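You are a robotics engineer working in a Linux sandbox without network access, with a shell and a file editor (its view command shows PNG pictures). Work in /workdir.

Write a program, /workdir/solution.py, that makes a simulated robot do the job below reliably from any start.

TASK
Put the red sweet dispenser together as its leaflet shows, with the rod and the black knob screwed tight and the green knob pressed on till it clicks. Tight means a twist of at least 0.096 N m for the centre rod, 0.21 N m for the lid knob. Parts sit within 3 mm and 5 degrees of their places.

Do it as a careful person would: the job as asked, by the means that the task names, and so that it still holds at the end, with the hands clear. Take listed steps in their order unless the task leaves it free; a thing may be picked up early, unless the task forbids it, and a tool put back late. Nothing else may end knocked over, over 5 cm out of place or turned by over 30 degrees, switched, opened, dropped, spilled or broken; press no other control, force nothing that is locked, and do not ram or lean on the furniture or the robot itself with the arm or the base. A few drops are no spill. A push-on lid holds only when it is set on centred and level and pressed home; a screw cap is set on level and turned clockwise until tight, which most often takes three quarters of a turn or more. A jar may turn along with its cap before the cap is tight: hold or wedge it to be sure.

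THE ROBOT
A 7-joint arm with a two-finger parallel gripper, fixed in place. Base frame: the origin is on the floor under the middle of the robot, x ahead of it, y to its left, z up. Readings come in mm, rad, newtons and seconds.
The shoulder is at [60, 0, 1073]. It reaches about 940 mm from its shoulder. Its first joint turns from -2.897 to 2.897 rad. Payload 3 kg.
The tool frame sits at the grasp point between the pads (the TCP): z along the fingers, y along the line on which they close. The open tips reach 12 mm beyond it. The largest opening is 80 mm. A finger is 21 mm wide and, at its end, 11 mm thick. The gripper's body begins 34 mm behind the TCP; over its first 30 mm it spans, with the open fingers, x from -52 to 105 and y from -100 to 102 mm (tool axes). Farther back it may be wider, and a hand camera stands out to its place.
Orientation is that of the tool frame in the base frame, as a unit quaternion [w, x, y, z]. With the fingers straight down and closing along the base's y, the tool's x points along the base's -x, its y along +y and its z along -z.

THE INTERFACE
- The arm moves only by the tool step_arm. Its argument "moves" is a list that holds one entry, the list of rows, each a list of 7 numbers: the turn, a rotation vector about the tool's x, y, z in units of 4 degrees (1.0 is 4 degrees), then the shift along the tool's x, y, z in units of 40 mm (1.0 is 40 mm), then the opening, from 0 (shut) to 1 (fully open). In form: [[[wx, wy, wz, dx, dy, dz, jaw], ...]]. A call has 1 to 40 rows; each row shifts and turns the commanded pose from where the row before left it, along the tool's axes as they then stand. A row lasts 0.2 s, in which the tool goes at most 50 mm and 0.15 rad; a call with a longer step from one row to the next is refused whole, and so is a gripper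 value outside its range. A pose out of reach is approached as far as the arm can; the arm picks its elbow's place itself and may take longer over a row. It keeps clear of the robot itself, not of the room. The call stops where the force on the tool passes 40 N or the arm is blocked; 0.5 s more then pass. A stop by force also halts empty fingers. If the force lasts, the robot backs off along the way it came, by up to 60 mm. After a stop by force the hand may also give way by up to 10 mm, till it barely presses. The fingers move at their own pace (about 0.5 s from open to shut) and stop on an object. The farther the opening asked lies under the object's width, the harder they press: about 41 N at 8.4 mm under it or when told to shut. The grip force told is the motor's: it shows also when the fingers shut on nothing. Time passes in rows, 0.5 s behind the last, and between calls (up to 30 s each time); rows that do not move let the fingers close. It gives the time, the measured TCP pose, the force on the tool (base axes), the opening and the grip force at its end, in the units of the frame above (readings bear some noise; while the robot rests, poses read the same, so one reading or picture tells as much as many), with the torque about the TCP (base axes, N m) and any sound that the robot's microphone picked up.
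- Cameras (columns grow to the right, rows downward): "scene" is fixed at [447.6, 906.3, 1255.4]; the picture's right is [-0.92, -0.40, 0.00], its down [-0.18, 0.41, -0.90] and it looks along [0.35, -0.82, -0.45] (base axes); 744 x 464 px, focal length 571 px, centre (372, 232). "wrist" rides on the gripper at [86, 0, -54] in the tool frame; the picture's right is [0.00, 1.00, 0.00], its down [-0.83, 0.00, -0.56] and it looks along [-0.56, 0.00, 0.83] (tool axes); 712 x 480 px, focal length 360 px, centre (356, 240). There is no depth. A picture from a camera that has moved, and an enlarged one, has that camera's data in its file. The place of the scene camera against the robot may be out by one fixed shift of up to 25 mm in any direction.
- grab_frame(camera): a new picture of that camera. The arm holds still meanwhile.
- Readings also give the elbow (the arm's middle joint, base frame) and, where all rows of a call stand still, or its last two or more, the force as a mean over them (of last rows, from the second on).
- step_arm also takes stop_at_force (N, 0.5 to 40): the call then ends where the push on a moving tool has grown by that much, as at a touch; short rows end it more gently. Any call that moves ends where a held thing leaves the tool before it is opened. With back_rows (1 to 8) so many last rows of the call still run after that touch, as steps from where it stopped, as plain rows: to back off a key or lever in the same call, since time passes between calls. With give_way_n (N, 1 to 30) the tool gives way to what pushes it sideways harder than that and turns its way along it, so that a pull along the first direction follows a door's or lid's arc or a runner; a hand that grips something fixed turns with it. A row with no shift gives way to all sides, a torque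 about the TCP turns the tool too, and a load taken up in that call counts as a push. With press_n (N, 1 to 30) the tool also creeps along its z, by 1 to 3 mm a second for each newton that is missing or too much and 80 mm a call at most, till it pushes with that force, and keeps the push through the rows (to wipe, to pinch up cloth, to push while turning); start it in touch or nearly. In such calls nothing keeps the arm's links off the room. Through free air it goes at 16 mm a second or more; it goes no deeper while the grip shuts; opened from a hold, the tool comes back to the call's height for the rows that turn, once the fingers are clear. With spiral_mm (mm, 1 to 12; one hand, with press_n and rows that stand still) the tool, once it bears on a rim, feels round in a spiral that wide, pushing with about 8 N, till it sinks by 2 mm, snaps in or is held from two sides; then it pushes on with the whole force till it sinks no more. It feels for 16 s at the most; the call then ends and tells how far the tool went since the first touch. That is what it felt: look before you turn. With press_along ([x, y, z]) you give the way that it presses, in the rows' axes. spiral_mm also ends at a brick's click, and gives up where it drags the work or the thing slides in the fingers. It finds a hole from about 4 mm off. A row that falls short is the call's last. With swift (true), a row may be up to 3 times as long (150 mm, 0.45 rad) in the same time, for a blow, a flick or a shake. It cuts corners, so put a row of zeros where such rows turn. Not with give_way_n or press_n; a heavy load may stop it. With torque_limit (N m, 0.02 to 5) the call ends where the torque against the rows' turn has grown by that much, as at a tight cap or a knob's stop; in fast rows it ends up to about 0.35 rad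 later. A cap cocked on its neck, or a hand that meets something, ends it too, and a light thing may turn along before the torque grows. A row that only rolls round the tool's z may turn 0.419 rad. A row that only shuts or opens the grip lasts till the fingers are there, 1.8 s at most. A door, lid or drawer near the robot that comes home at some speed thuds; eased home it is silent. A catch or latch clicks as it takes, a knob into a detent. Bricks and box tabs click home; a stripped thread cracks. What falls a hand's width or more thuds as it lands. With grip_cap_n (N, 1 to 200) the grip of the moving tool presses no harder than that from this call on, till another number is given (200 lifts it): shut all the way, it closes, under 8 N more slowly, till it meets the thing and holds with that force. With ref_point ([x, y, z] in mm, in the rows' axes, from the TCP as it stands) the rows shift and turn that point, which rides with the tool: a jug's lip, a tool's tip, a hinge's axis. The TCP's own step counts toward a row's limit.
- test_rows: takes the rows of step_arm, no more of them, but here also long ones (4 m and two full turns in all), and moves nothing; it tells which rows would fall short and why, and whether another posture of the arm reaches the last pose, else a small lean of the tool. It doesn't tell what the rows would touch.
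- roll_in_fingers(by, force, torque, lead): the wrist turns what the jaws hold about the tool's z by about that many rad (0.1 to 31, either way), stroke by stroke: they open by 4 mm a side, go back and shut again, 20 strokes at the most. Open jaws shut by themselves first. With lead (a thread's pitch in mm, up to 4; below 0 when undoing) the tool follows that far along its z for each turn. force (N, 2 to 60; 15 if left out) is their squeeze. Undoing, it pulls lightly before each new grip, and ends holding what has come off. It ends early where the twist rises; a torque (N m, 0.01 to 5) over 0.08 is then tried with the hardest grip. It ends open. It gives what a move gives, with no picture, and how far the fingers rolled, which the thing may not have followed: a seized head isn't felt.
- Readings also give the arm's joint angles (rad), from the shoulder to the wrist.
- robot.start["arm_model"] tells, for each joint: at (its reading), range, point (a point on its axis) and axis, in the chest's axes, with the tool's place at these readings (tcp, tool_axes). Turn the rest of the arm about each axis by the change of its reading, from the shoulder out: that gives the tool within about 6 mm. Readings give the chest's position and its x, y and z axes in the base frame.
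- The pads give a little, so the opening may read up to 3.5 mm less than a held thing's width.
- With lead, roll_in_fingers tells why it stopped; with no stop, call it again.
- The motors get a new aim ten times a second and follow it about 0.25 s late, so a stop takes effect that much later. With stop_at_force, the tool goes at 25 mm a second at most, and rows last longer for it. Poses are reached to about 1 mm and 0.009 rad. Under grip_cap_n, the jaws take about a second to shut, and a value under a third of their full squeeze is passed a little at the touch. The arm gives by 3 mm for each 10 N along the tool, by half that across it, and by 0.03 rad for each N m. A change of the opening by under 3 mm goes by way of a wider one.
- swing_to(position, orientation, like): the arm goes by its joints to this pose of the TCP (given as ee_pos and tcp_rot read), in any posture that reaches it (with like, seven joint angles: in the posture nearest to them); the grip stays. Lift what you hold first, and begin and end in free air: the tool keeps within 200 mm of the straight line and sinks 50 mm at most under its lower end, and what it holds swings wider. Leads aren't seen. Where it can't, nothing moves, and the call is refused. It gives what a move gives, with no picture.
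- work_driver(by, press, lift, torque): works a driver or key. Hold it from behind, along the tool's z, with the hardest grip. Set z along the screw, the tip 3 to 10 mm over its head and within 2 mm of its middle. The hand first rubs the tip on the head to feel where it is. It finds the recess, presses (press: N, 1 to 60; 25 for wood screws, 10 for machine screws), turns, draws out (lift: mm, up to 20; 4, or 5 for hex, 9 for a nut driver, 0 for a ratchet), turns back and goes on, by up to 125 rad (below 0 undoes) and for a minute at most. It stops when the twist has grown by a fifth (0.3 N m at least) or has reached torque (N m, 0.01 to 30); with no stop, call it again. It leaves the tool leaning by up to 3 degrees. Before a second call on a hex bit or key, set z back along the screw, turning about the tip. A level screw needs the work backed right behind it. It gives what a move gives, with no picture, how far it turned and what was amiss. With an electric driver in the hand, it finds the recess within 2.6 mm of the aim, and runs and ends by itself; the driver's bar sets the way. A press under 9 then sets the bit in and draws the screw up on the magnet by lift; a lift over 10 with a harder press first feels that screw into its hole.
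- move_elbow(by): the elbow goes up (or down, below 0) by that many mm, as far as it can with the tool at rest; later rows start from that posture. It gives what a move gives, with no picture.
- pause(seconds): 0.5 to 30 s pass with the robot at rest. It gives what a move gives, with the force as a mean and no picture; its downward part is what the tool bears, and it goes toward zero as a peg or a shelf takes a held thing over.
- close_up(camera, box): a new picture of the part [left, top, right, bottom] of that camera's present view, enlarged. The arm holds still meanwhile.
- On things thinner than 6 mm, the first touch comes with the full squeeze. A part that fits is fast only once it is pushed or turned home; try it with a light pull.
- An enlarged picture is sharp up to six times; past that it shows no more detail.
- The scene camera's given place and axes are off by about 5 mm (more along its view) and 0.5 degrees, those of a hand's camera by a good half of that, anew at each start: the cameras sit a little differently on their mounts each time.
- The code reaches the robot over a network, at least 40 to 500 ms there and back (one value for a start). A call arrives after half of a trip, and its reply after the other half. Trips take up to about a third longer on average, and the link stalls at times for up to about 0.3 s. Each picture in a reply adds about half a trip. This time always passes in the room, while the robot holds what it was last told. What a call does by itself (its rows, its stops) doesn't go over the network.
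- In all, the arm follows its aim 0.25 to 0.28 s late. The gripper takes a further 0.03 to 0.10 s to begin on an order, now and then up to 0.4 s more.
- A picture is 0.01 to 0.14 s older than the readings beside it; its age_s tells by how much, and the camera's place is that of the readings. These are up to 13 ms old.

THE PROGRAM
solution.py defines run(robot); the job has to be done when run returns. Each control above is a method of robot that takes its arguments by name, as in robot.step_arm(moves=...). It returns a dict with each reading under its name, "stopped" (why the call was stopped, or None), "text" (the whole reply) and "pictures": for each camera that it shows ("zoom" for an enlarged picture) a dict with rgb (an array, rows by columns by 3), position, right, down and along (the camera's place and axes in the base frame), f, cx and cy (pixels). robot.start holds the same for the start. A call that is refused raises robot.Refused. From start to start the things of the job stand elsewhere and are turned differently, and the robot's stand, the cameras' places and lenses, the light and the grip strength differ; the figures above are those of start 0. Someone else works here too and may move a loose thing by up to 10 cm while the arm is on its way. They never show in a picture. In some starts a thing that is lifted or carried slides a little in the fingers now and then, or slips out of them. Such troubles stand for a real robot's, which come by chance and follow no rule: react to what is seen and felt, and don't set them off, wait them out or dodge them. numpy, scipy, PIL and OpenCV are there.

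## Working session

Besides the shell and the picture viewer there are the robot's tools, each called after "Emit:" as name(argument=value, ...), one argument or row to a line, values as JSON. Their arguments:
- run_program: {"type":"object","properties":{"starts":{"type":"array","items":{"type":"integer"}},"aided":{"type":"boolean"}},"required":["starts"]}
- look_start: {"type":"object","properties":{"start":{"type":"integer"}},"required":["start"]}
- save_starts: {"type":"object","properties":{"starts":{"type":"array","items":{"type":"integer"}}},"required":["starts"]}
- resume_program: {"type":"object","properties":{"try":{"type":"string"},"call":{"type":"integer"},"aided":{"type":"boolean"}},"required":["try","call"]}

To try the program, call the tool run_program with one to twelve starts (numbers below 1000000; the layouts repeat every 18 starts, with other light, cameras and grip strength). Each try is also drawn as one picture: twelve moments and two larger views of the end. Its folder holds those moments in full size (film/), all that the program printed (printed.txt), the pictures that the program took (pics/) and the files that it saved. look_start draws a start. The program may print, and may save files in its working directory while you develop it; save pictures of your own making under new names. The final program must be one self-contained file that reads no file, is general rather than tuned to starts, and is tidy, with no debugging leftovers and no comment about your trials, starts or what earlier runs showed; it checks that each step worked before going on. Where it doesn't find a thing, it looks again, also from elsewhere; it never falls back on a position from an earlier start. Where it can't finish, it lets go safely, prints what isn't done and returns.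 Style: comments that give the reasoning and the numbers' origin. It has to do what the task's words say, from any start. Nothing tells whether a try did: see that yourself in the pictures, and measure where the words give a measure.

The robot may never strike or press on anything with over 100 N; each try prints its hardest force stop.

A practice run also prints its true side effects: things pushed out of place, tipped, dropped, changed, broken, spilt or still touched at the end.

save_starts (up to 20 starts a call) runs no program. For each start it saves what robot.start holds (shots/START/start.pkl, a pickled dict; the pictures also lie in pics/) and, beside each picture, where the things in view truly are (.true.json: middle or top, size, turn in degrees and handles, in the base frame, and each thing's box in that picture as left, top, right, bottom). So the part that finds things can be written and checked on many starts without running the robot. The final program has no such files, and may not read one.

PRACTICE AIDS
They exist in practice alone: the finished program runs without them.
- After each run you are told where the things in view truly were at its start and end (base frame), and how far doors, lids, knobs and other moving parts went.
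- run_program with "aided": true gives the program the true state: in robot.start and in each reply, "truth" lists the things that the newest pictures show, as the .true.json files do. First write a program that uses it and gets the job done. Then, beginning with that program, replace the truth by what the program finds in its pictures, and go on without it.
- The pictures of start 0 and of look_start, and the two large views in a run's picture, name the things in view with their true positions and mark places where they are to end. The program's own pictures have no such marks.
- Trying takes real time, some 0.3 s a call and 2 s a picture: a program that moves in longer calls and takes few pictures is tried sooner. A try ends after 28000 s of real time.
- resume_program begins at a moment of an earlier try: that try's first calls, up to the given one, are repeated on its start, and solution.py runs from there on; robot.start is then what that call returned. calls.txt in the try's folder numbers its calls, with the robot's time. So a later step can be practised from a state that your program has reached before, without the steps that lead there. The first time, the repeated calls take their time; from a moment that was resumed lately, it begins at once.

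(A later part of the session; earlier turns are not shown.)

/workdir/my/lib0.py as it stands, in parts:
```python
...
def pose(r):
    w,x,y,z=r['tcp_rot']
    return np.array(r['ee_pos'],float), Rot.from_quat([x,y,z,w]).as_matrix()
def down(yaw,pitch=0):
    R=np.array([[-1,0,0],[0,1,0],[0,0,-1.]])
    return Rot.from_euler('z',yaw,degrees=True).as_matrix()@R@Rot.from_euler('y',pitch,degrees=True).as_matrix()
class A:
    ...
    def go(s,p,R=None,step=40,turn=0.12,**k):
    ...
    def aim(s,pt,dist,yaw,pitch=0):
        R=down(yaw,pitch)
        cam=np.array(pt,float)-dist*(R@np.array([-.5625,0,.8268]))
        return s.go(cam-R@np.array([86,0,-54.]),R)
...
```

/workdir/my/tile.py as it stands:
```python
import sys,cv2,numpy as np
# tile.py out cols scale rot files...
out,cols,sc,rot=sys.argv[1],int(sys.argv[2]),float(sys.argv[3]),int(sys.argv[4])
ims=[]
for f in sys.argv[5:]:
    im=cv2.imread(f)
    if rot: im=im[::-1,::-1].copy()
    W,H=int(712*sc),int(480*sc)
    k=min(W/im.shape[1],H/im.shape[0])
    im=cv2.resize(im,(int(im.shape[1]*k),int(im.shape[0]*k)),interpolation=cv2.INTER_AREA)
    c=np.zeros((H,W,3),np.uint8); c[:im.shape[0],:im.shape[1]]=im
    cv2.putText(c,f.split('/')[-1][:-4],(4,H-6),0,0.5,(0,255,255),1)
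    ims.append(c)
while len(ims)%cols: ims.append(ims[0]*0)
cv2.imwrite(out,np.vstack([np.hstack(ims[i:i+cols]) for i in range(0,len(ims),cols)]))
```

View /workdir/my/t1.png

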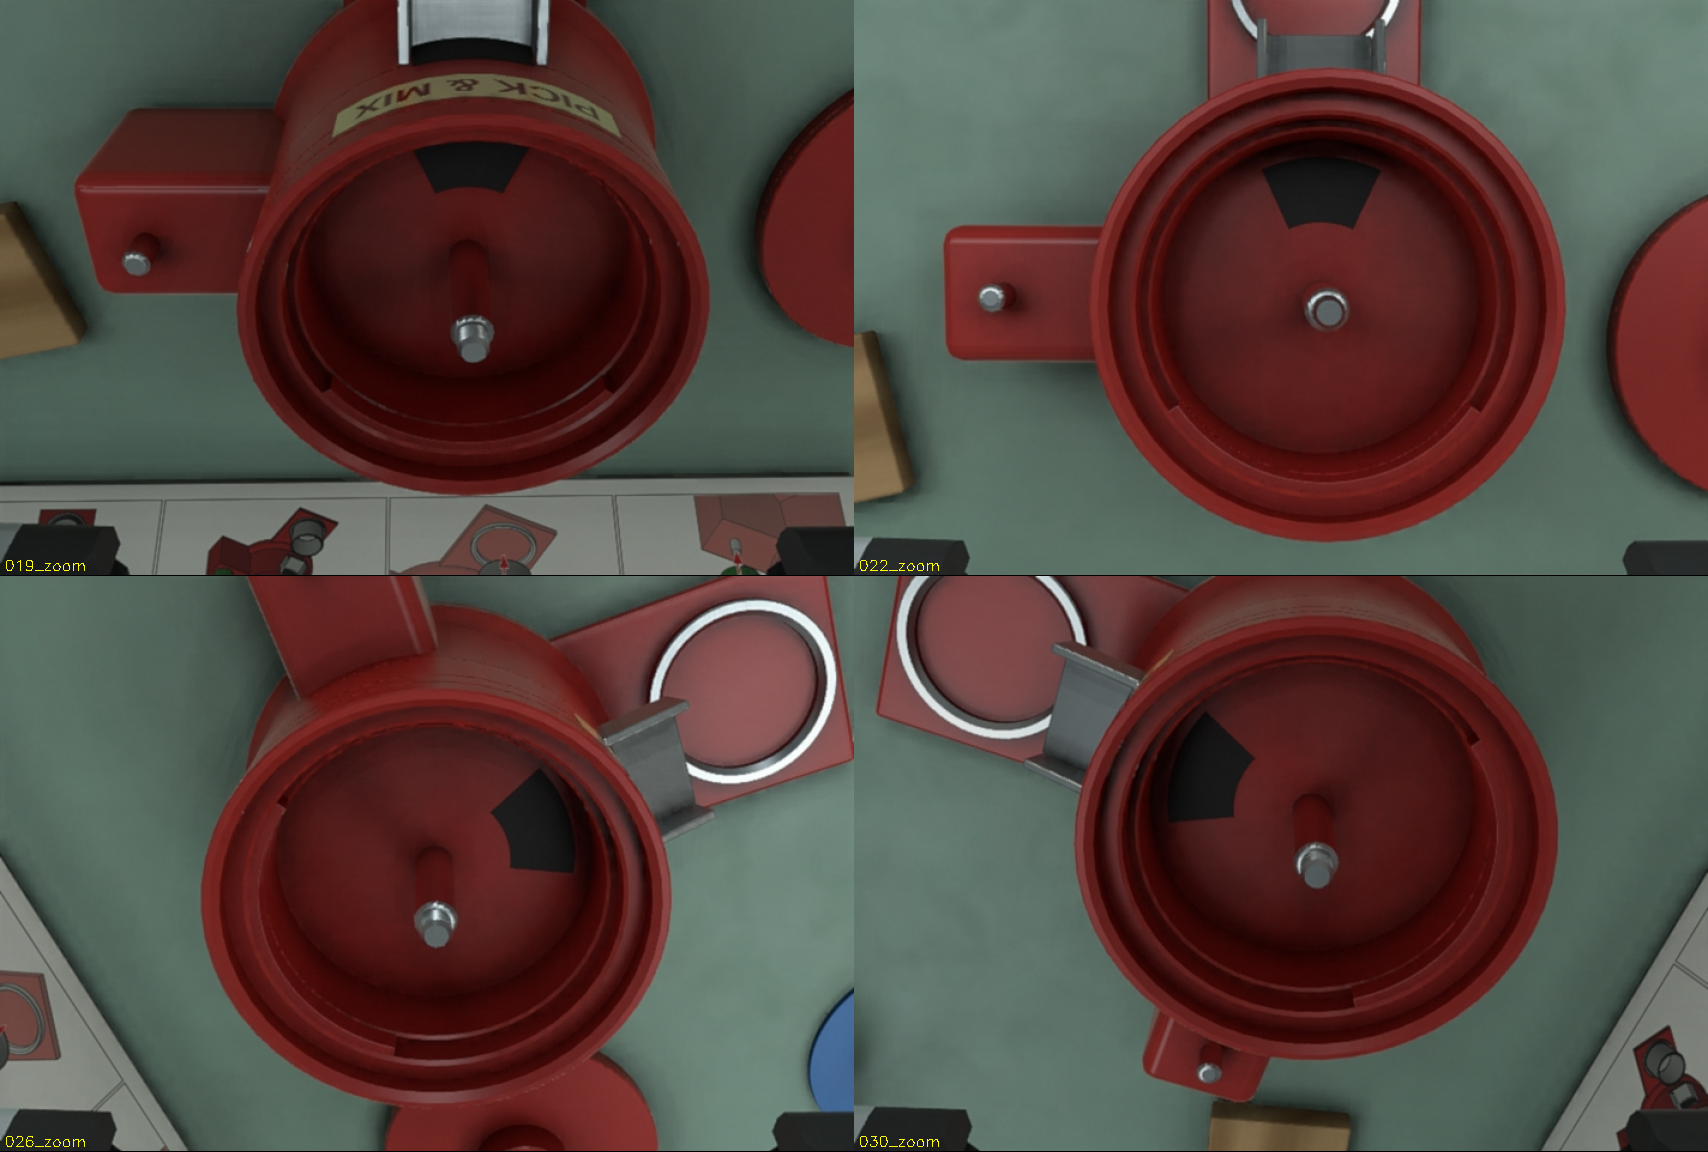

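View /workdir/my/t2.png

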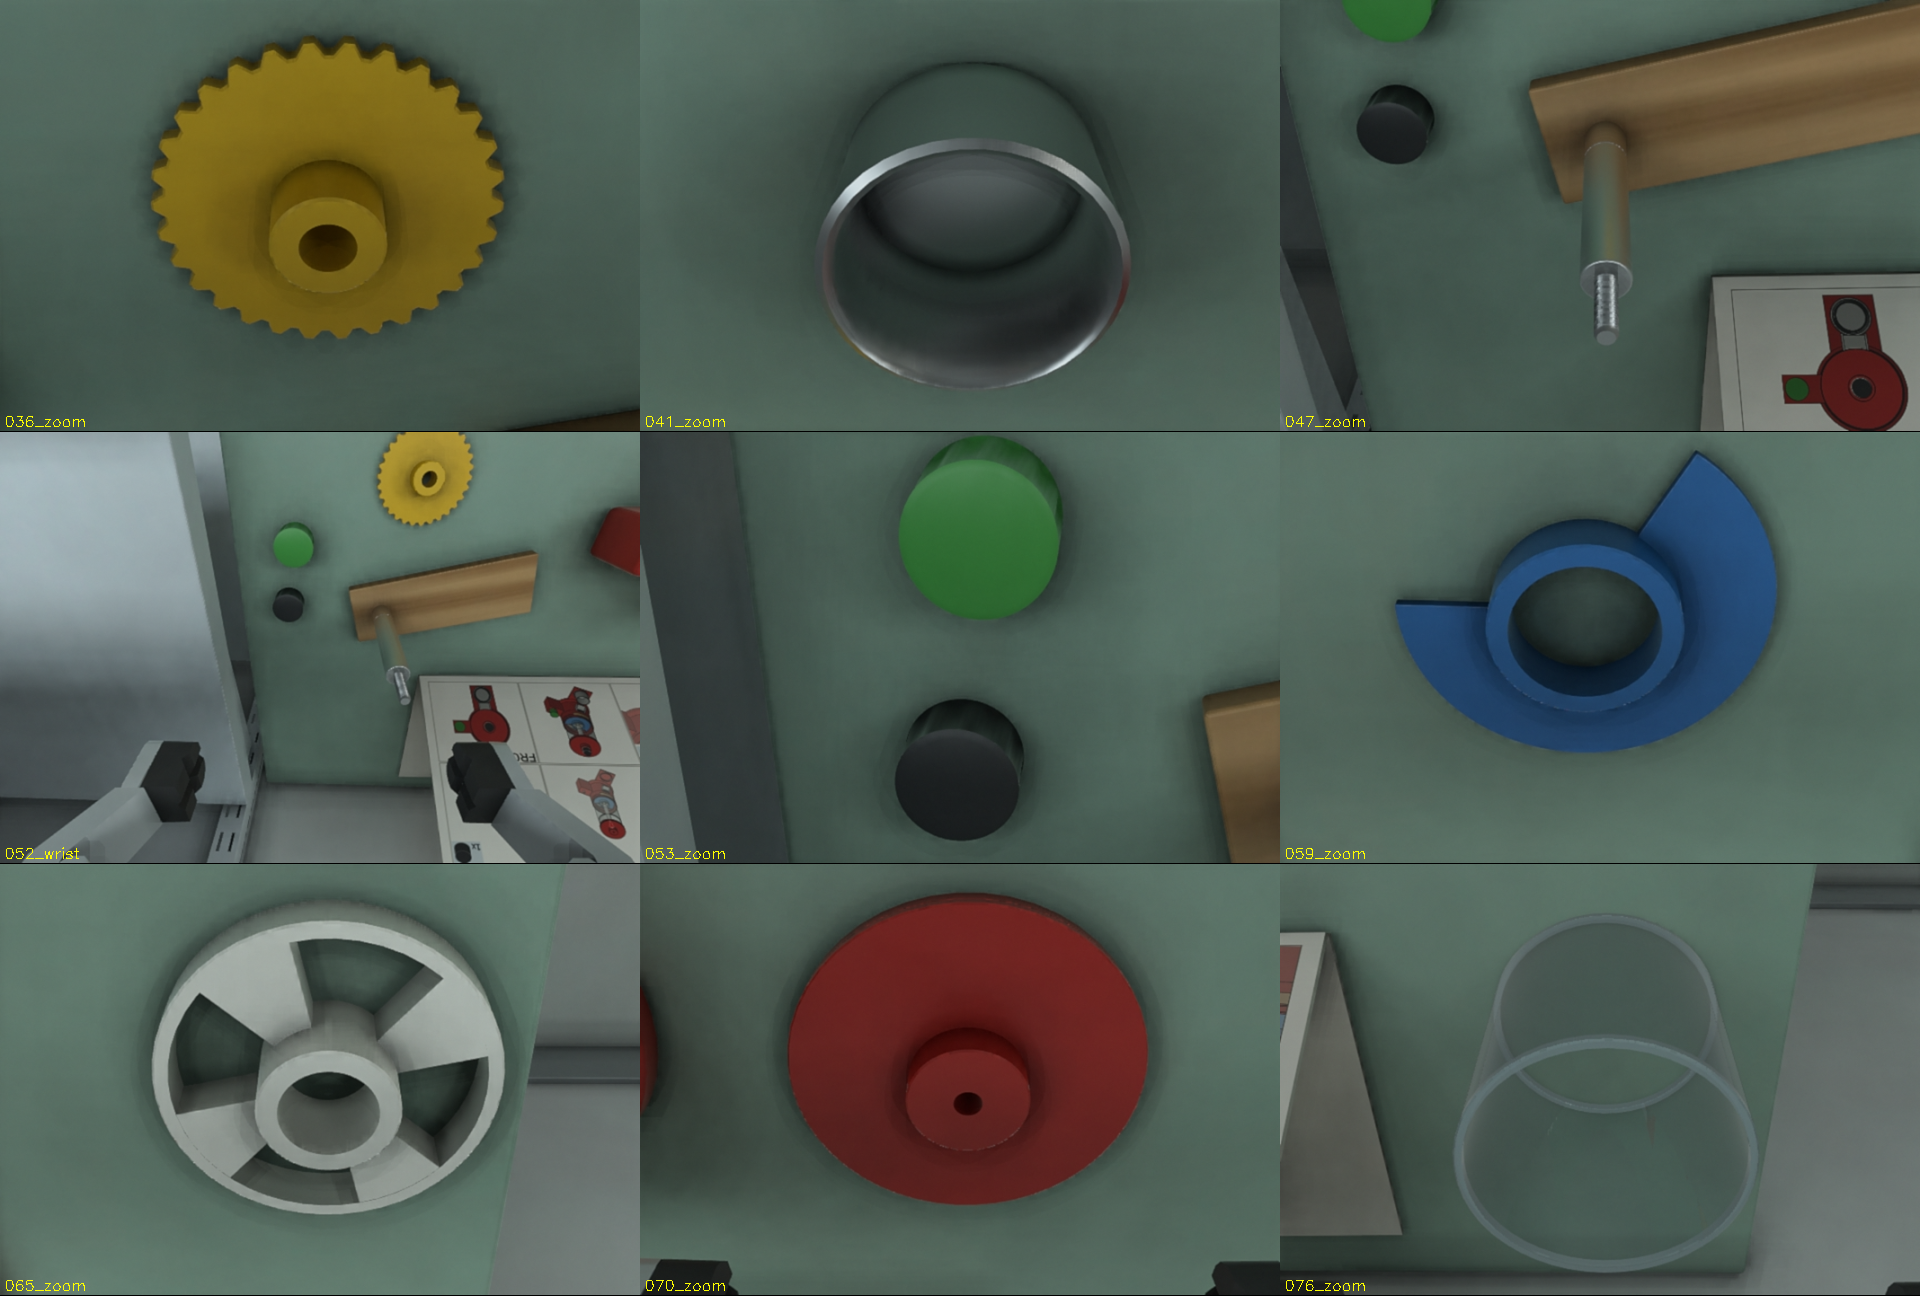

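```bash
cd /workdir; cat my/lib0.py > solution.py; cat >> solution.py <<'E'
import pickle
def run(robot):
    a=A(robot)
    log=[]
    def rec(tag,r):
        log.append((tag,{k:v for k,v in r.items() if k!='pictures'},{c:{k:v for k,v in p.items() if k!='rgb'} for c,p in r.get('pictures',{}).items()}))
    a.go([520,0,1000],down(0))
    def st(row,n=1,**k):
        a.r=robot.step_arm(moves=[[row]*n],**k); print(row,n,a.r['time'],a.r['ee_pos'],a.r['tcp_rot'],a.r['force'])
    for i in range(3): st([0,0,0,0,0,0,1])
    for i in range(3):
        r=robot.pause(seconds=1); print('pause',r['ee_pos'],r['tcp_rot'],r['force'])
    for i in range(6): st([0,0,0,0.5/40,0,0,1])
    for i in range(6): st([0,0,0,0,0.5/40,0,1])
    for i in range(3): st([0,0,0,-1,0,0,1]); st([0,0,0,1,0,0,1])
    for i in range(3):
        r=robot.pause(seconds=1); print('pause',r['ee_pos'],r['tcp_rot'],r['force'])
    r=robot.grab_frame(camera='wrist'); print(r.keys(), r['text']); rec('g',r)
    print(robot.test_rows(moves=[[[0,0,0,-10,0,0,1]]]))
    B=np.array([630,46,820])
    for yaw,pitch,d in [(0,0,260),(0,30,230),(80,0,260),(-80,0,260),(80,30,230),(-80,30,230),(0,-20,260),(-140,20,260),(40,-10,300)]:
        a.aim(B,d,yaw,pitch)
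        rec('move',a.r)
        r=robot.grab_frame(camera='wrist'); rec('w',r)
        r=robot.close_up(camera='wrist',box=[178,120,534,360]); rec('z',r)
    # the shelving
    for p,yaw,pitch in [([480,-100,1100],-70,-40),([560,-60,1150],-90,-50),([420,-120,1000],-50,-40),([640,-120,1050],-110,-45)]:
        a.go(p,down(yaw,pitch)); r=robot.grab_frame(camera='wrist'); rec('w',r)
    pickle.dump(log,open('log.pkl','wb'))
E
```

```text
(no output)
```

Emit:
run_program(
  starts=[1],
)

```text
start 1: the program ran to its end; ended at 75 s after 65 calls; force stops 0; side effects: none; picture: runs/005_start1/film.png
truly, at the start (base frame, mm): drive gear middle [592.0, -215.0, 750.0], turned 85.0 degrees; portion wheel middle [565.0, 394.0, 753.0], turned -167.0 degrees; guard plate middle [489.0, 240.0, 747.0], turned 118.0 degrees; dispenser drum middle [834.0, 360.0, 795.0], turned -113.0 degrees; dispenser lid middle [653.0, 223.0, 752.0], turned -124.0 degrees; catch cup middle [474.0, -155.0, 757.0], turned 50.0 degrees; centre rod middle [712.0, -238.0, 816.0], turned -77.0 degrees; lid knob middle [706.0, -330.0, 750.0], turned 166.0 degrees; turning knob middle [646.0, -322.0, 752.0], turned -113.0 degrees; dispenser base middle [594.0, 31.0, 795.0], turned -90.0 degrees; peg board middle [699.0, -182.0, 754.0], turned -77.0 degrees
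truly, at the end (base frame, mm): drive gear middle [592.0, -215.0, 750.0], turned 85.0 degrees; portion wheel middle [565.0, 394.0, 753.0], turned -167.0 degrees; guard plate middle [489.0, 240.0, 747.0], turned 118.0 degrees; dispenser drum middle [834.0, 360.0, 795.0], turned -113.0 degrees; dispenser lid middle [653.0, 223.0, 752.0], turned -124.0 degrees; catch cup middle [474.0, -155.0, 757.0], turned 50.0 degrees; centre rod middle [712.0, -238.0, 816.0], turned -77.0 degrees; lid knob middle [706.0, -330.0, 750.0], turned 166.0 degrees; turning knob middle [646.0, -322.0, 752.0], turned -113.0 degrees; dispenser base middle [594.0, 31.0, 795.0], turned -90.0 degrees; dispenser leaflet middle [888.0, 28.0, 873.0], turned -89.0 degrees
, 0.0] [-0.8, 0.2, 0.1]
[0, 0, 0, 0, 0.0125, 0, 1] 1 18.4 [516.4, 3.1, 1000.5] [0.0, 0.0, 1.0, 0.0] [-0.1, 0.1, -0.9]
[0, 0, 0, -1, 0, 0, 1] 1 19.4 [556.6, 2.8, 1000.5] [-0.001, 0.0, 1.0, 0.0] [0.9, -0.5, 1.6]
[0, 0, 0, 1, 0, 0, 1] 1 20.2 [516.3, 2.3, 1000.6] [0.002, 0.0, 1.0, 0.0] [-0.2, 0.0, 0.4]
[0, 0, 0, -1, 0, 0, 1] 1 21.0 [557.4, 3.2, 1000.3] [-0.001, 0.0, 1.0, 0.0] [1.2, 0.1, 0.0]
[0, 0, 0, 1, 0, 0, 1] 1 21.8 [516.4, 3.0, 999.8] [0.002, 0.0, 1.0, 0.0] [0.8, -0.5, 0.7]
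[0, 0, 0, -1, 0, 0, 1] 1 22.6 [556.4, 2.0, 1000.3] [-0.002, 0.0, 1.0, 0.0] [-0.5, -1.1, 0.7]
[0, 0, 0, 1, 0, 0, 1] 1 23.4 [516.4, 2.6, 999.4] [0.002, 0.0, 1.0, 0.0] [-0.5, 0.7, 0.3]
pause [516.6, 2.2, 999.7] [0.0, 0.0, 1.0, 0.0] [-0.1, -0.7, -0.5]
pause [516.5, 2.2, 999.7] [0.0, 0.0, 1.0, 0.0] [0.0, -0.2, -0.5]
pause [516.6, 2.2, 999.7] [0.0, 0.0, 1.0, 0.0] [-0.5, -0.1, -1.3]
dict_keys(['stopped', 'text', 'taken', 'pictures']) taken
{'stopped': None, 'text': 'would fall short: row 1 (row 1: the arm is stretched; short by 61.0 mm and 0.0 rad; no clear posture reaches the last pose from here)', 'would fall short': 'row 1 (row 1: the arm is stretched; short by 61.0 mm and 0.0 rad; no clear posture reaches the last pose from here)', 'pictures': {}}
go [569.8  46.  981. ] err [-0.2  0.   0.6] [-0.11  0.11  0.  ] F [0.2, 0.5, 0.2] w 80.4 None []
go [660.5  46.  959.6] err [ 1.7  0.2 -0.4] [0.14 0.27 0.08] F [0.4, -0.3, -0.3] w 80.4 None []
go [619.5 -13.3 981. ] err [-1.3  0.4 -0.1] [ 0.16 -0.01  0.34] F [-0.4, 0.1, -0.5] w 80.4 None []
go [619.5 105.3 981. ] err [ 0.7  0.2 -0.6] [-0.31 -0.19 -0.59] F [0.2, 0.5, -0.3] w 80.4 None []
go [635.3  76.1 959.6] err [ 0.6 -0.6  0.7] [0.19 0.38 0.49] F [-0.3, -0.9, -0.1] w 80.4 None []
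go [635.3  15.9 959.6] err [-0.2 -0.1 -0.3] [ 0.22 -0.4  -0.62] F [0.6, 0.6, -0.3] w 80.4 None []
go [518.3  46.  950.7] err [-0.5  0.2  0.1] [-0.33  0.19  0.52] F [-0.2, 0.5, -1.0] w 80.4 None []
go [631.2  47.  991.9] err [ 0.  -1.7  0.2] [ 0.17 -0.15 -0.22] F [-0.8, 0.6, 0.1] w 80.4 None []
go [541.8 -28.  996.7] err [76.6 63.1 -4. ] [-30.54 -25.37 148.6 ] F [1.3, -0.2, -0.4] w 80.4 None []
go [ 480 -100 1100] err [-0.7  0.1 -1.5] [-0.11 -0.24  0.35] F [0.1, -0.2, -0.3] w 80.4 None []
go [ 560  -60 1150] err [-1.  -1.7  0.6] [ 0.24  0.12 -0.32] F [-0.6, -1.0, -0.1] w 80.4 None []
go [ 420 -120 1000] err [0.  0.7 0.1] [-0.24 -0.35  0.41] F [0.6, 0.9, -0.7] w 80.4 None []
go [ 640 -120 1050] err [ 1.8 -2.2 -0.8] [ 0.1   0.28 -0.58] F [0.2, -0.6, -0.4] w 80.4 None []
```

```bash
cd /workdir; R=$(ls -d runs/* | tail -1); echo $R; cat $R/printed.txt | cut -c1-600; ls $R $R/pics | grep -v json | tr '\n' ' '
```

```text
runs/005_start1
go [ 520    0 1000] err [0.4 0.3 1.1] [0. 0. 0.] F [0.5, -0.2, 0.4] w 80.4 None []
[0, 0, 0, 0, 0, 0, 1] 1 2.2 [520.2, 0.0, 1001.1] [0.0, 0.0, 1.0, 0.0] [0.2, 0.0, -0.7]
[0, 0, 0, 0, 0, 0, 1] 1 3.0 [520.2, 0.0, 1001.1] [0.0, 0.0, 1.0, 0.0] [-0.4, 0.3, 0.3]
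[0, 0, 0, 0, 0, 0, 1] 1 3.8 [520.2, 0.0, 1001.1] [0.0, 0.0, 1.0, 0.0] [-0.6, 0.2, -0.3]
pause [520.2, 0.0, 1001.1] [0.0, 0.0, 1.0, 0.0] [0.3, -0.3, 0.2]
pause [520.2, 0.0, 1001.1] [0.0, 0.0, 1.0, 0.0] [-0.2, -0.5, 0.5]
pause [520.2, 0.0, 1001.1] [0.0, 0.0, 1.0, 0.0] [-0.6, -0.5, -0.4]
[0, 0, 0, 0.0125, 0, 0, 1] 1 9.4 [520.2, 0.0, 1001.1] [0.0, 0.0, 1.0, 0.0] [0.3, -0.3, 0.0]
[0, 0, 0, 0.0125, 0, 0, 1] 1 10.2 [519.5, -0.3, 1001.3] [0.0, 0.0, 1.0, 0.0] [0.3, -0.2, -0.2]
[0, 0, 0, 0.0125, 0, 0, 1] 1 11.1 [518.9, -0.5, 1000.8] [0.001, 0.0, 1.0, 0.0] [-0.7, -0.7, 0.5]
[0, 0, 0, 0.0125, 0, 0, 1] 1 11.9 [517.8, -0.7, 1000.5] [0.0, 0.0, 1.0, 0.0] [-0.9, -0.3, 0.0]
[0, 0, 0, 0.0125, 0, 0, 1] 1 12.7 [517.5, 0.4, 1000.6] [0.0, 0.0, 1.0, 0.0] [0.4, -0.1, 0.1]
[0, 0, 0, 0.0125, 0, 0, 1] 1 13.5 [516.4, 0.1, 1000.6] [0.0, 0.0, 1.0, 0.0] [0.9, -0.8, 0.6]
[0, 0, 0, 0, 0.0125, 0, 1] 1 14.3 [516.6, 0.1, 1000.6] [0.0, 0.0, 1.0, 0.0] [0.0, -0.2, 0.6]
[0, 0, 0, 0, 0.0125, 0, 1] 1 15.1 [517.3, 1.2, 1000.5] [0.0, 0.0, 1.0, 0.0] [-0.4, -0.5, 0.4]
[0, 0, 0, 0, 0.0125, 0, 1] 1 15.9 [517.2, 1.1, 1000.5] [0.0, 0.0, 1.0, 0.0] [0.1, -0.5, 0.2]
[0, 0, 0, 0, 0.0125, 0, 1] 1 16.8 [516.8, 2.2, 1000.6] [0.0, 0.0, 1.0, 0.0] [0.9, 0.3, 0.5]
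[0, 0, 0, 0, 0.0125, 0, 1] 1 17.6 [516.9, 2.2, 1000.6] [0.0, 0.0, 1.0, 0.0] [-0.8, 0.2, 0.1]
[0, 0, 0, 0, 0.0125, 0, 1] 1 18.4 [516.4, 3.1, 1000.5] [0.0, 0.0, 1.0, 0.0] [-0.1, 0.1, -0.9]
[0, 0, 0, -1, 0, 0, 1] 1 19.4 [556.6, 2.8, 1000.5] [-0.001, 0.0, 1.0, 0.0] [0.9, -0.5, 1.6]
[0, 0, 0, 1, 0, 0, 1] 1 20.2 [516.3, 2.3, 1000.6] [0.002, 0.0, 1.0, 0.0] [-0.2, 0.0, 0.4]
[0, 0, 0, -1, 0, 0, 1] 1 21.0 [557.4, 3.2, 1000.3] [-0.001, 0.0, 1.0, 0.0] [1.2, 0.1, 0.0]
[0, 0, 0, 1, 0, 0, 1] 1 21.8 [516.4, 3.0, 999.8] [0.002, 0.0, 1.0, 0.0] [0.8, -0.5, 0.7]
[0, 0, 0, -1, 0, 0, 1] 1 22.6 [556.4, 2.0, 1000.3] [-0.002, 0.0, 1.0, 0.0] [-0.5, -1.1, 0.7]
[0, 0, 0, 1, 0, 0, 1] 1 23.4 [516.4, 2.6, 999.4] [0.002, 0.0, 1.0, 0.0] [-0.5, 0.7, 0.3]
pause [516.6, 2.2, 999.7] [0.0, 0.0, 1.0, 0.0] [-0.1, -0.7, -0.5]
pause [516.5, 2.2, 999.7] [0.0, 0.0, 1.0, 0.0] [0.0, -0.2, -0.5]
pause [516.6, 2.2, 999.7] [0.0, 0.0, 1.0, 0.0] [-0.5, -0.1, -1.3]
dict_keys(['stopped', 'text', 'taken', 'pictures']) taken
{'stopped': None, 'text': 'would fall short: row 1 (row 1: the arm is stretched; short by 61.0 mm and 0.0 rad; no clear posture reaches the last pose from here)', 'would fall short': 'row 1 (row 1: the arm is stretched; short by 61.0 mm and 0.0 rad; no clear posture reaches the last pose from here)', 'pictures': {}}
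go [569.8  46.  981. ] err [-0.2  0.   0.6] [-0.11  0.11  0.  ] F [0.2, 0.5, 0.2] w 80.4 None []
go [660.5  46.  959.6] err [ 1.7  0.2 -0.4] [0.14 0.27 0.08] F [0.4, -0.3, -0.3] w 80.4 None []
go [619.5 -13.3 981. ] err [-1.3  0.4 -0.1] [ 0.16 -0.01  0.34] F [-0.4, 0.1, -0.5] w 80.4 None []
go [619.5 105.3 981. ] err [ 0.7  0.2 -0.6] [-0.31 -0.19 -0.59] F [0.2, 0.5, -0.3] w 80.4 None []
go [635.3  76.1 959.6] err [ 0.6 -0.6  0.7] [0.19 0.38 0.49] F [-0.3, -0.9, -0.1] w 80.4 None []
go [635.3  15.9 959.6] err [-0.2 -0.1 -0.3] [ 0.22 -0.4  -0.62] F [0.6, 0.6, -0.3] w 80.4 None []
go [518.3  46.  950.7] err [-0.5  0.2  0.1] [-0.33  0.19  0.52] F [-0.2, 0.5, -1.0] w 80.4 None []
go [631.2  47.  991.9] err [ 0.  -1.7  0.2] [ 0.17 -0.15 -0.22] F [-0.8, 0.6, 0.1] w 80.4 None []
go [541.8 -28.  996.7] err [76.6 63.1 -4. ] [-30.54 -25.37 148.6 ] F [1.3, -0.2, -0.4] w 80.4 None []
go [ 480 -100 1100] err [-0.7  0.1 -1.5] [-0.11 -0.24  0.35] F [0.1, -0.2, -0.3] w 80.4 None []
go [ 560  -60 1150] err [-1.  -1.7  0.6] [ 0.24  0.12 -0.32] F [-0.6, -1.0, -0.1] w 80.4 None []
go [ 420 -120 1000] err [0.  0.7 0.1] [-0.24 -0.35  0.41] F [0.6, 0.9, -0.7] w 80.4 None []
go [ 640 -120 1050] err [ 1.8 -2.2 -0.8] [ 0.1   0.28 -0.58] F [0.2, -0.6, -0.4] w 80.4 None []
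runs/005_start1: calls.txt film film.png log.pkl pics printed.txt solution.py  runs/005_start1/pics: 000_scene.png 000_wrist.png 034_wrist.png 037_wrist.png 038_zoom.png 040_wrist.png 041_zoom.png 044_wrist.png 045_zoom.png 048_wrist.png 049_zoom.png 052_wrist.png 053_zoom.png 056_wrist.png 057_zoom.png 059_wrist.png 060_zoom.png 063_wrist.png 064_zoom.png 066_wrist.png 067_zoom.png 070_wrist.png 072_wrist.png 074_wrist.png 077_wrist.png 
```

```bash
cd /workdir; python3 - <<'E'
import pickle,numpy as np,sys
sys.path.insert(0,'my')
from lib0 import *
np.set_printoptions(precision=4,suppress=True)
L=pickle.load(open('runs/005_start1/log.pkl','rb'))
for tag,r,p in L:
    if tag=='move':
        P,R=pose(r); print(r['joint angles'], [l for l in r['text'].split('\n') if not l.split(':')[0] in ('time','ee_pos','tcp_rot','force','moment','grip_width','grip_force','joint angles','elbow','chest position','chest axes')])
    elif tag=='w' and 'P' in dir():
        c=p['wrist']; Rc=np.array([c['right'],c['down'],c['along']]).T
        print('  ',R.T@(c['position']-P),(R.T@Rc).T.ravel(),c['age_s'])
print(L[2][2],L[3][2],L[3][1])
E
P=runs/005_start1/pics; python3 my/tile.py my/t1.png 2 1.2 0 $P/07[0247]_wrist.png
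```

```text
[-0.037, 0.01, 0.127, 2.304, -0.005, 0.831, 0.094] ["joints allow a turn about the tool's z of: [1.92, -3.665]"]
   [ 85.407   -0.407  -53.4286] [ 0.0008  1.     -0.0008 -0.8268  0.0002 -0.5626 -0.5626  0.0012  0.8268] 0.036
[-0.019, 0.625, 0.112, 1.415, -0.019, 1.628, 0.091] ["joints allow a turn about the tool's z of: [2.094, -4.189]"]
   [ 85.542   -0.6153 -53.1264] [ 0.0005  1.     -0.0009 -0.8273 -0.     -0.5618 -0.5618  0.001   0.8273] 0.038
[-0.265, 0.141, 0.246, 2.142, -0.044, 0.864, -1.395] ["joints allow a turn about the tool's z of: [3.491, -2.269]"]
   [ 86.6995  -0.4604 -53.8447] [-0.0025  1.     -0.0006 -0.8279 -0.0024 -0.561  -0.561  -0.0009  0.8279] 0.036
[0.072, 0.169, 0.119, 2.1, -0.033, 0.873, 1.618] ["joints allow a turn about the tool's z of: [0.349, -5.76]"]
   [ 85.6319   0.1741 -54.1031] [ 0.0014  1.0001  0.0012 -0.8274  0.0019 -0.5617 -0.5617 -0.0003  0.8273] 0.021
[-0.058, 0.372, 0.356, 1.88, -0.625, 1.246, -0.808] ["joints allow a turn about the tool's z of: [2.967, -2.967]"]
   [ 86.0853  -0.5145 -53.5353] [-0.0009  1.0001  0.     -0.8263 -0.0008 -0.5631 -0.5632 -0.0006  0.8264] 0.039
[-0.209, 0.295, 0.108, 1.991, 0.548, 1.07, 0.981] ["joints allow a turn about the tool's z of: [1.047, -5.585]"]
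   [ 85.8853   0.4508 -53.9648] [ 0.0021  1.      0.0012 -0.8262  0.0025 -0.5633 -0.5634  0.0001  0.8261] 0.037
[-0.089, -0.154, 0.195, 2.733, -0.047, 0.216, 0.143] ["joints allow a turn about the tool's z of: [2.793, -4.538]"]
   [ 85.9332  -0.6133 -53.5888] [ 0.0011  1.      0.0008 -0.8266  0.0013 -0.5628 -0.5629 -0.0001  0.8266] 0.023
[1.005, 0.129, -0.955, 2.271, 0.583, 0.581, 2.059] ["joints allow a turn about the tool's z of: [0.349, -5.76]"]
   [ 86.2907   0.4293 -53.5798] [ 0.0009  0.9999 -0.001  -0.826   0.0002 -0.5635 -0.5635  0.0014  0.8262] 0.038
[1.431, 1.354, -1.758, 2.234, 1.623, 1.522, 2.075] ['out of reach, approached as far as the arm can: row 5 (row 5: joint 7 at its end (1 is at the shoulder); short by 4.0 mm and 0.122 rad)', "joints allow a turn about the tool's z of: [0.0, -5.76]"]
   [ 86.4098   0.7688 -53.876 ] [-0.0007  1.     -0.0006 -0.8275 -0.0009 -0.5614 -0.5612  0.      0.8276] 0.042
   [-140.9237  -14.0241 -142.3771] [ 0.9412 -0.1002  0.3225  0.3351  0.1587 -0.9287  0.0419  0.9823  0.1829] 0.034
   [ -14.1224  -28.9682 -135.6021] [ 0.9254  0.2532  0.2819  0.2938 -0.0095 -0.9558 -0.2395  0.9673 -0.0833] 0.021
   [-262.5244   10.5149  -80.6514] [ 0.8407 -0.4298  0.3291  0.4191  0.1322 -0.8983  0.3426  0.8932  0.2913] 0.03
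   [ 51.0019  73.3416 -26.759 ] [ 0.7951  0.5709  0.2046  0.2174  0.0466 -0.975  -0.5661  0.8197 -0.087 ] 0.032
{'wrist': {'position': array([ 484.2,   45.7, 1035.2]), 'right': array([-0.0008,  1.    , -0.0012]), 'down': array([0.8279, 0.0013, 0.5609]), 'along': array([ 0.5609, -0.0005, -0.8279]), 'f': 360.1, 'cx': 356.0, 'cy': 240.0, 'age_s': 0.036}} {'zoom': {'position': array([ 484.2,   45.6, 1034.9]), 'right': array([-0.001 ,  1.    , -0.0004]), 'down': array([0.8276, 0.0011, 0.5613]), 'along': array([ 0.5613,  0.0003, -0.8276]), 'f': 720.2, 'cx': 356.0, 'cy': 240.0, 'age_s': 0.04}} {'stopped': None, 'text': '2.00 times; it has an f, cx and cy of its own', '2.00 times; it has an f, cx and cy of its own': ''}
```

View /workdir/my/t1.png

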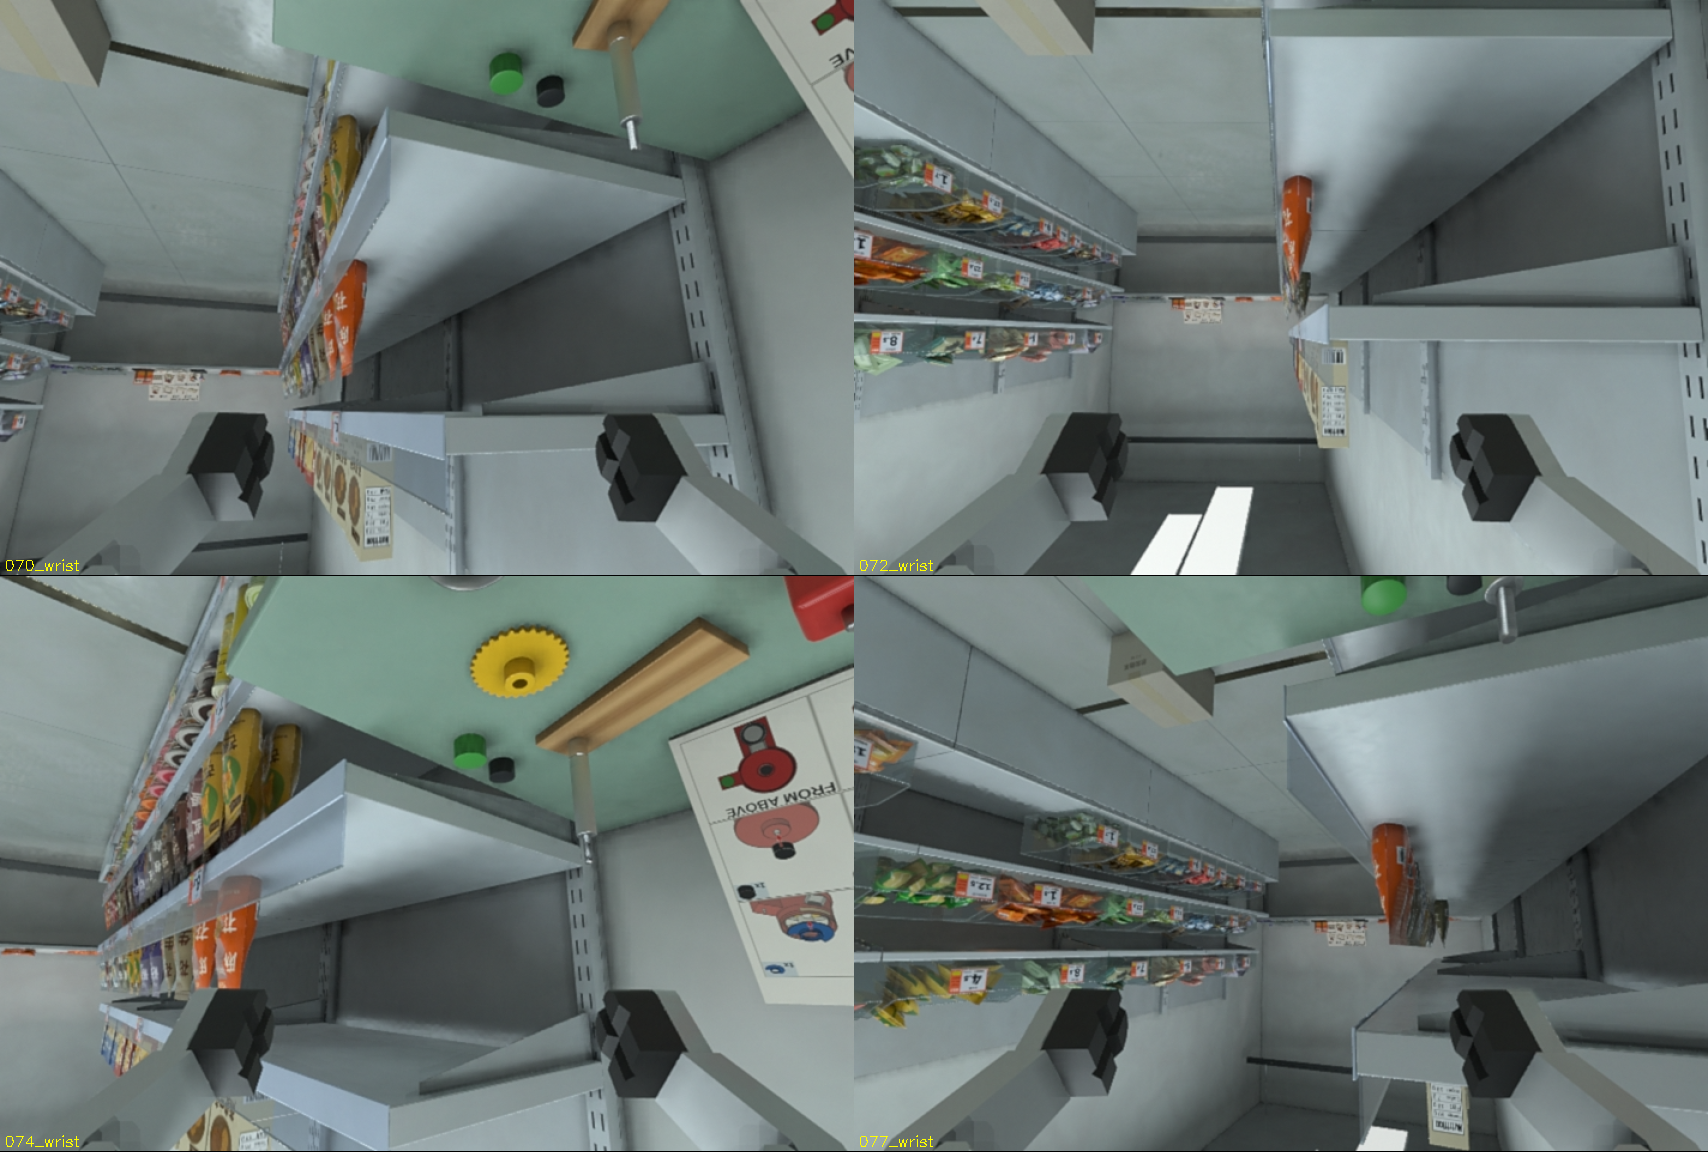

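```bash
cd /workdir; cat > my/geo.py <<'E'
import json,cv2,numpy as np
np.set_printoptions(precision=2,suppress=True,linewidth=160)
def load(p):
    d=json.load(open(p+'.json')); d={k:(np.array(v) if isinstance(v,list) else v) for k,v in d.items()}
    d['rgb']=cv2.imread(p+'.png')[:,:,::-1].copy(); return d
def ray(c,u,v):
    d=c['along']+c['right']*(u-c['cx'])/c['f']+c['down']*(v-c['cy'])/c['f']; return c['position'],d/np.linalg.norm(d)
def tri(rs):
    A=sum(np.eye(3)-np.outer(d,d) for o,d in rs); b=sum((np.eye(3)-np.outer(d,d))@o for o,d in rs)
    x=np.linalg.solve(A,b); return x,max(np.linalg.norm(np.cross(x-o,d)) for o,d in rs)
def onz(c,u,v,z):
    o,d=ray(c,u,v); return o+d*(z-o[2])/d[2]
E
python3 - <<'E'
import sys; sys.path.insert(0,'my')
from geo import *
C=[load(f'runs/005_start1/pics/0{i}_wrist') for i in (70,72,74,77)]
def r(u,v):
    i=(u>=854)+2*(v>=576); return ray(C[i],(u%854)/1.2,(v%576)/1.2)
for n,ps in dict(lowbot=[(387,108),(1271,9),(345,760),(1285,686)],lowtop=[(389,133),(1271,37),(345,793),(1287,718)],riser=[(388,198),(343,868),(1289,790)],lowback=[(683,198),(1671,38),(581,862)],upbot=[(445,417),(1328,306),(389,1106),(1358,1030)],uptop=[(445,457),(1328,340),(1356,1079)],tfr=[(273,40),(228,678)],leafR=[(670,738)]).items():
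    if len(ps)>1: print(n,tri([r(*p) for p in ps]))
print(onz(C[0],273/1.2,40/1.2,740),onz(C[0],710/1.2,160/1.2,740),onz(C[2],670/1.2,(738-576)/1.2,742))
c=load('runs/004_start1/pics/075_wrist'); print(c['position'])
c=load('runs/003_start1/pics/003_wrist'); 
print('leaf foot',onz(c,125,80,744),onz(c,583,76,744))
for s,pts in [(0,[(458,220)]),(2,[(1771,30)])]: pass
c=load('start0/pics/000_wrist'); print(onz(c,461,220,740))
c=load('start0/pics/000_scene'); print(onz(c,48,340,740))
c=load('runs/004_start1/pics/000_scene'); print(c['position'])
E
```

```text
lowbot (array([ 544.12, -395.2 ,  770.3 ]), np.float64(3.006094536943533))
lowtop (array([ 545.68, -393.18,  805.03]), np.float64(2.5939119228053813))
riser (array([ 546.96, -393.14,  879.99]), np.float64(2.106614660758498))
lowback (array([ 978.59, -399.62,  798.48]), np.float64(3.752644888875055))
upbot (array([ 606.21, -395.22, 1091.45]), np.float64(1.0657647253086693))
uptop (array([ 604.49, -391.31, 1126.33]), np.float64(0.9649191875933856))
tfr (array([ 422.94, -364.52,  751.42]), np.float64(1.5342750383743091))
[ 423.08 -374.82  740.  ] [1019.66 -380.75  740.  ] [ 800.84 -182.98  742.  ]
[ 670.8  359.8 1034.8]
leaf foot [ 797.75 -181.32  744.  ] [791.36 239.94 744.  ]
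[516.27 492.27 740.  ]
[1152.88  470.63  740.  ]
[ 343.3  925.6 1177.2]
```

```bash
cd /workdir; cat > my/fit0.py <<'E'
from geo import *
from scipy.spatial.transform import Rotation as Rot
from scipy.optimize import least_squares
from scipy.ndimage import map_coordinates
def camera(c,cal):
    R=np.array([c['right'],c['down'],c['along']]).T
    u,_,vt=np.linalg.svd(R); R=u@vt
    return c['position']+R@cal[:3], R@Rot.from_rotvec(cal[3:]/300).as_matrix()
def proj(c,cal,X):
    o,R=camera(c,cal); Y=(X-o)@R
    return Y[...,:2]/Y[...,2:]*c['f']+[c['cx']-.5,c['cy']-.5]
def ring(ctr,r,z,a): return np.stack([ctr[0]+r*np.cos(a),ctr[1]+r*np.sin(a),0*a+z],-1)
def rect(c,cal,ctr,z,half,res=0.2):
    g=np.arange(-half,half+1e-6,res)
    X=np.stack(np.broadcast_arrays(ctr[0]-g[:,None],ctr[1]-g[None,:],z),-1)
    uv=proj(c,cal,X).astype(np.float32)
    return cv2.remap(c['rgb'],uv[...,0],uv[...,1],cv2.INTER_LINEAR)
def edges(c,cal,ctr,r,z,a,w):
    if 'sm' not in c: c['sm']=cv2.GaussianBlur(np.sqrt(c['rgb'].astype(np.float32))*16,(0,0),1.0)
    p=proj(c,cal,ring(ctr,r,z,a)); t=proj(c,cal,ring(ctr,r,z,a+.001))-p
    n=np.stack([t[:,1],-t[:,0]],1); n/=np.linalg.norm(n,axis=1)[:,None]
    s=np.arange(-w-1,w+1.01,.5); q=(p[:,None]+n[:,None]*s[None,:,None]).astype(np.float32)
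    v=cv2.remap(c['sm'],q[...,0],q[...,1],cv2.INTER_LINEAR)
    g=np.linalg.norm(v[:,2:]-v[:,:-2],axis=2); k=g[:,1:-1].argmax(1)+1; i=np.arange(len(a))
    d=(g[i,k-1]-g[i,k+1])/(2*(g[i,k-1]-2*g[i,k]+g[i,k+1])-1e-9)
    H,W=c['rgb'].shape[:2]
    ok=(g[i,k]>3)&(abs(d)<=.5)&(p[:,0]>w+2)&(p[:,0]<W-w-3)&(p[:,1]>w+2)&(p[:,1]<H-w-3)&(g[i,k]>=g[i,k-1])&(g[i,k]>=g[i,k+1])
    return a[ok],(p+n*(s[k+1]+d*.5)[:,None])[ok],n[ok]
def draw(c,cal,rings,k=1):
    im=cv2.resize(c['rgb'][:,:,::-1],None,fx=k,fy=k,interpolation=cv2.INTER_CUBIC)
    im=(255*(im/255)**.6).astype(np.uint8)
    for ctr,r,z in rings:
        for p in proj(c,cal,ring(ctr,r,z,np.linspace(0,6.283,int(min(60,16+r*2))))):
            cv2.circle(im,(int(((p[0]+.5)*k-.5)*16),int(((p[1]+.5)*k-.5)*16)),16,(255,255,0),-1,cv2.LINE_AA,4)
    return im
E
python3 - <<'E'
import sys; sys.path.insert(0,'my')
from fit0 import *
P='runs/005_start1/pics/'
C=[load(P+f'0{i}_zoom') for i in (38,41,45,49,53,57,60,64)]
cal=np.zeros(6)
ims=[cv2.resize(rect(c,cal,(630,46),z,130,0.5)[:,:,::-1],(470,470)) for c,z in zip(C,[850]*8)]
cv2.imwrite('my/t1.png',np.vstack([np.hstack(ims[:4]),np.hstack(ims[4:])]))
E
```

```text
(no output)
```

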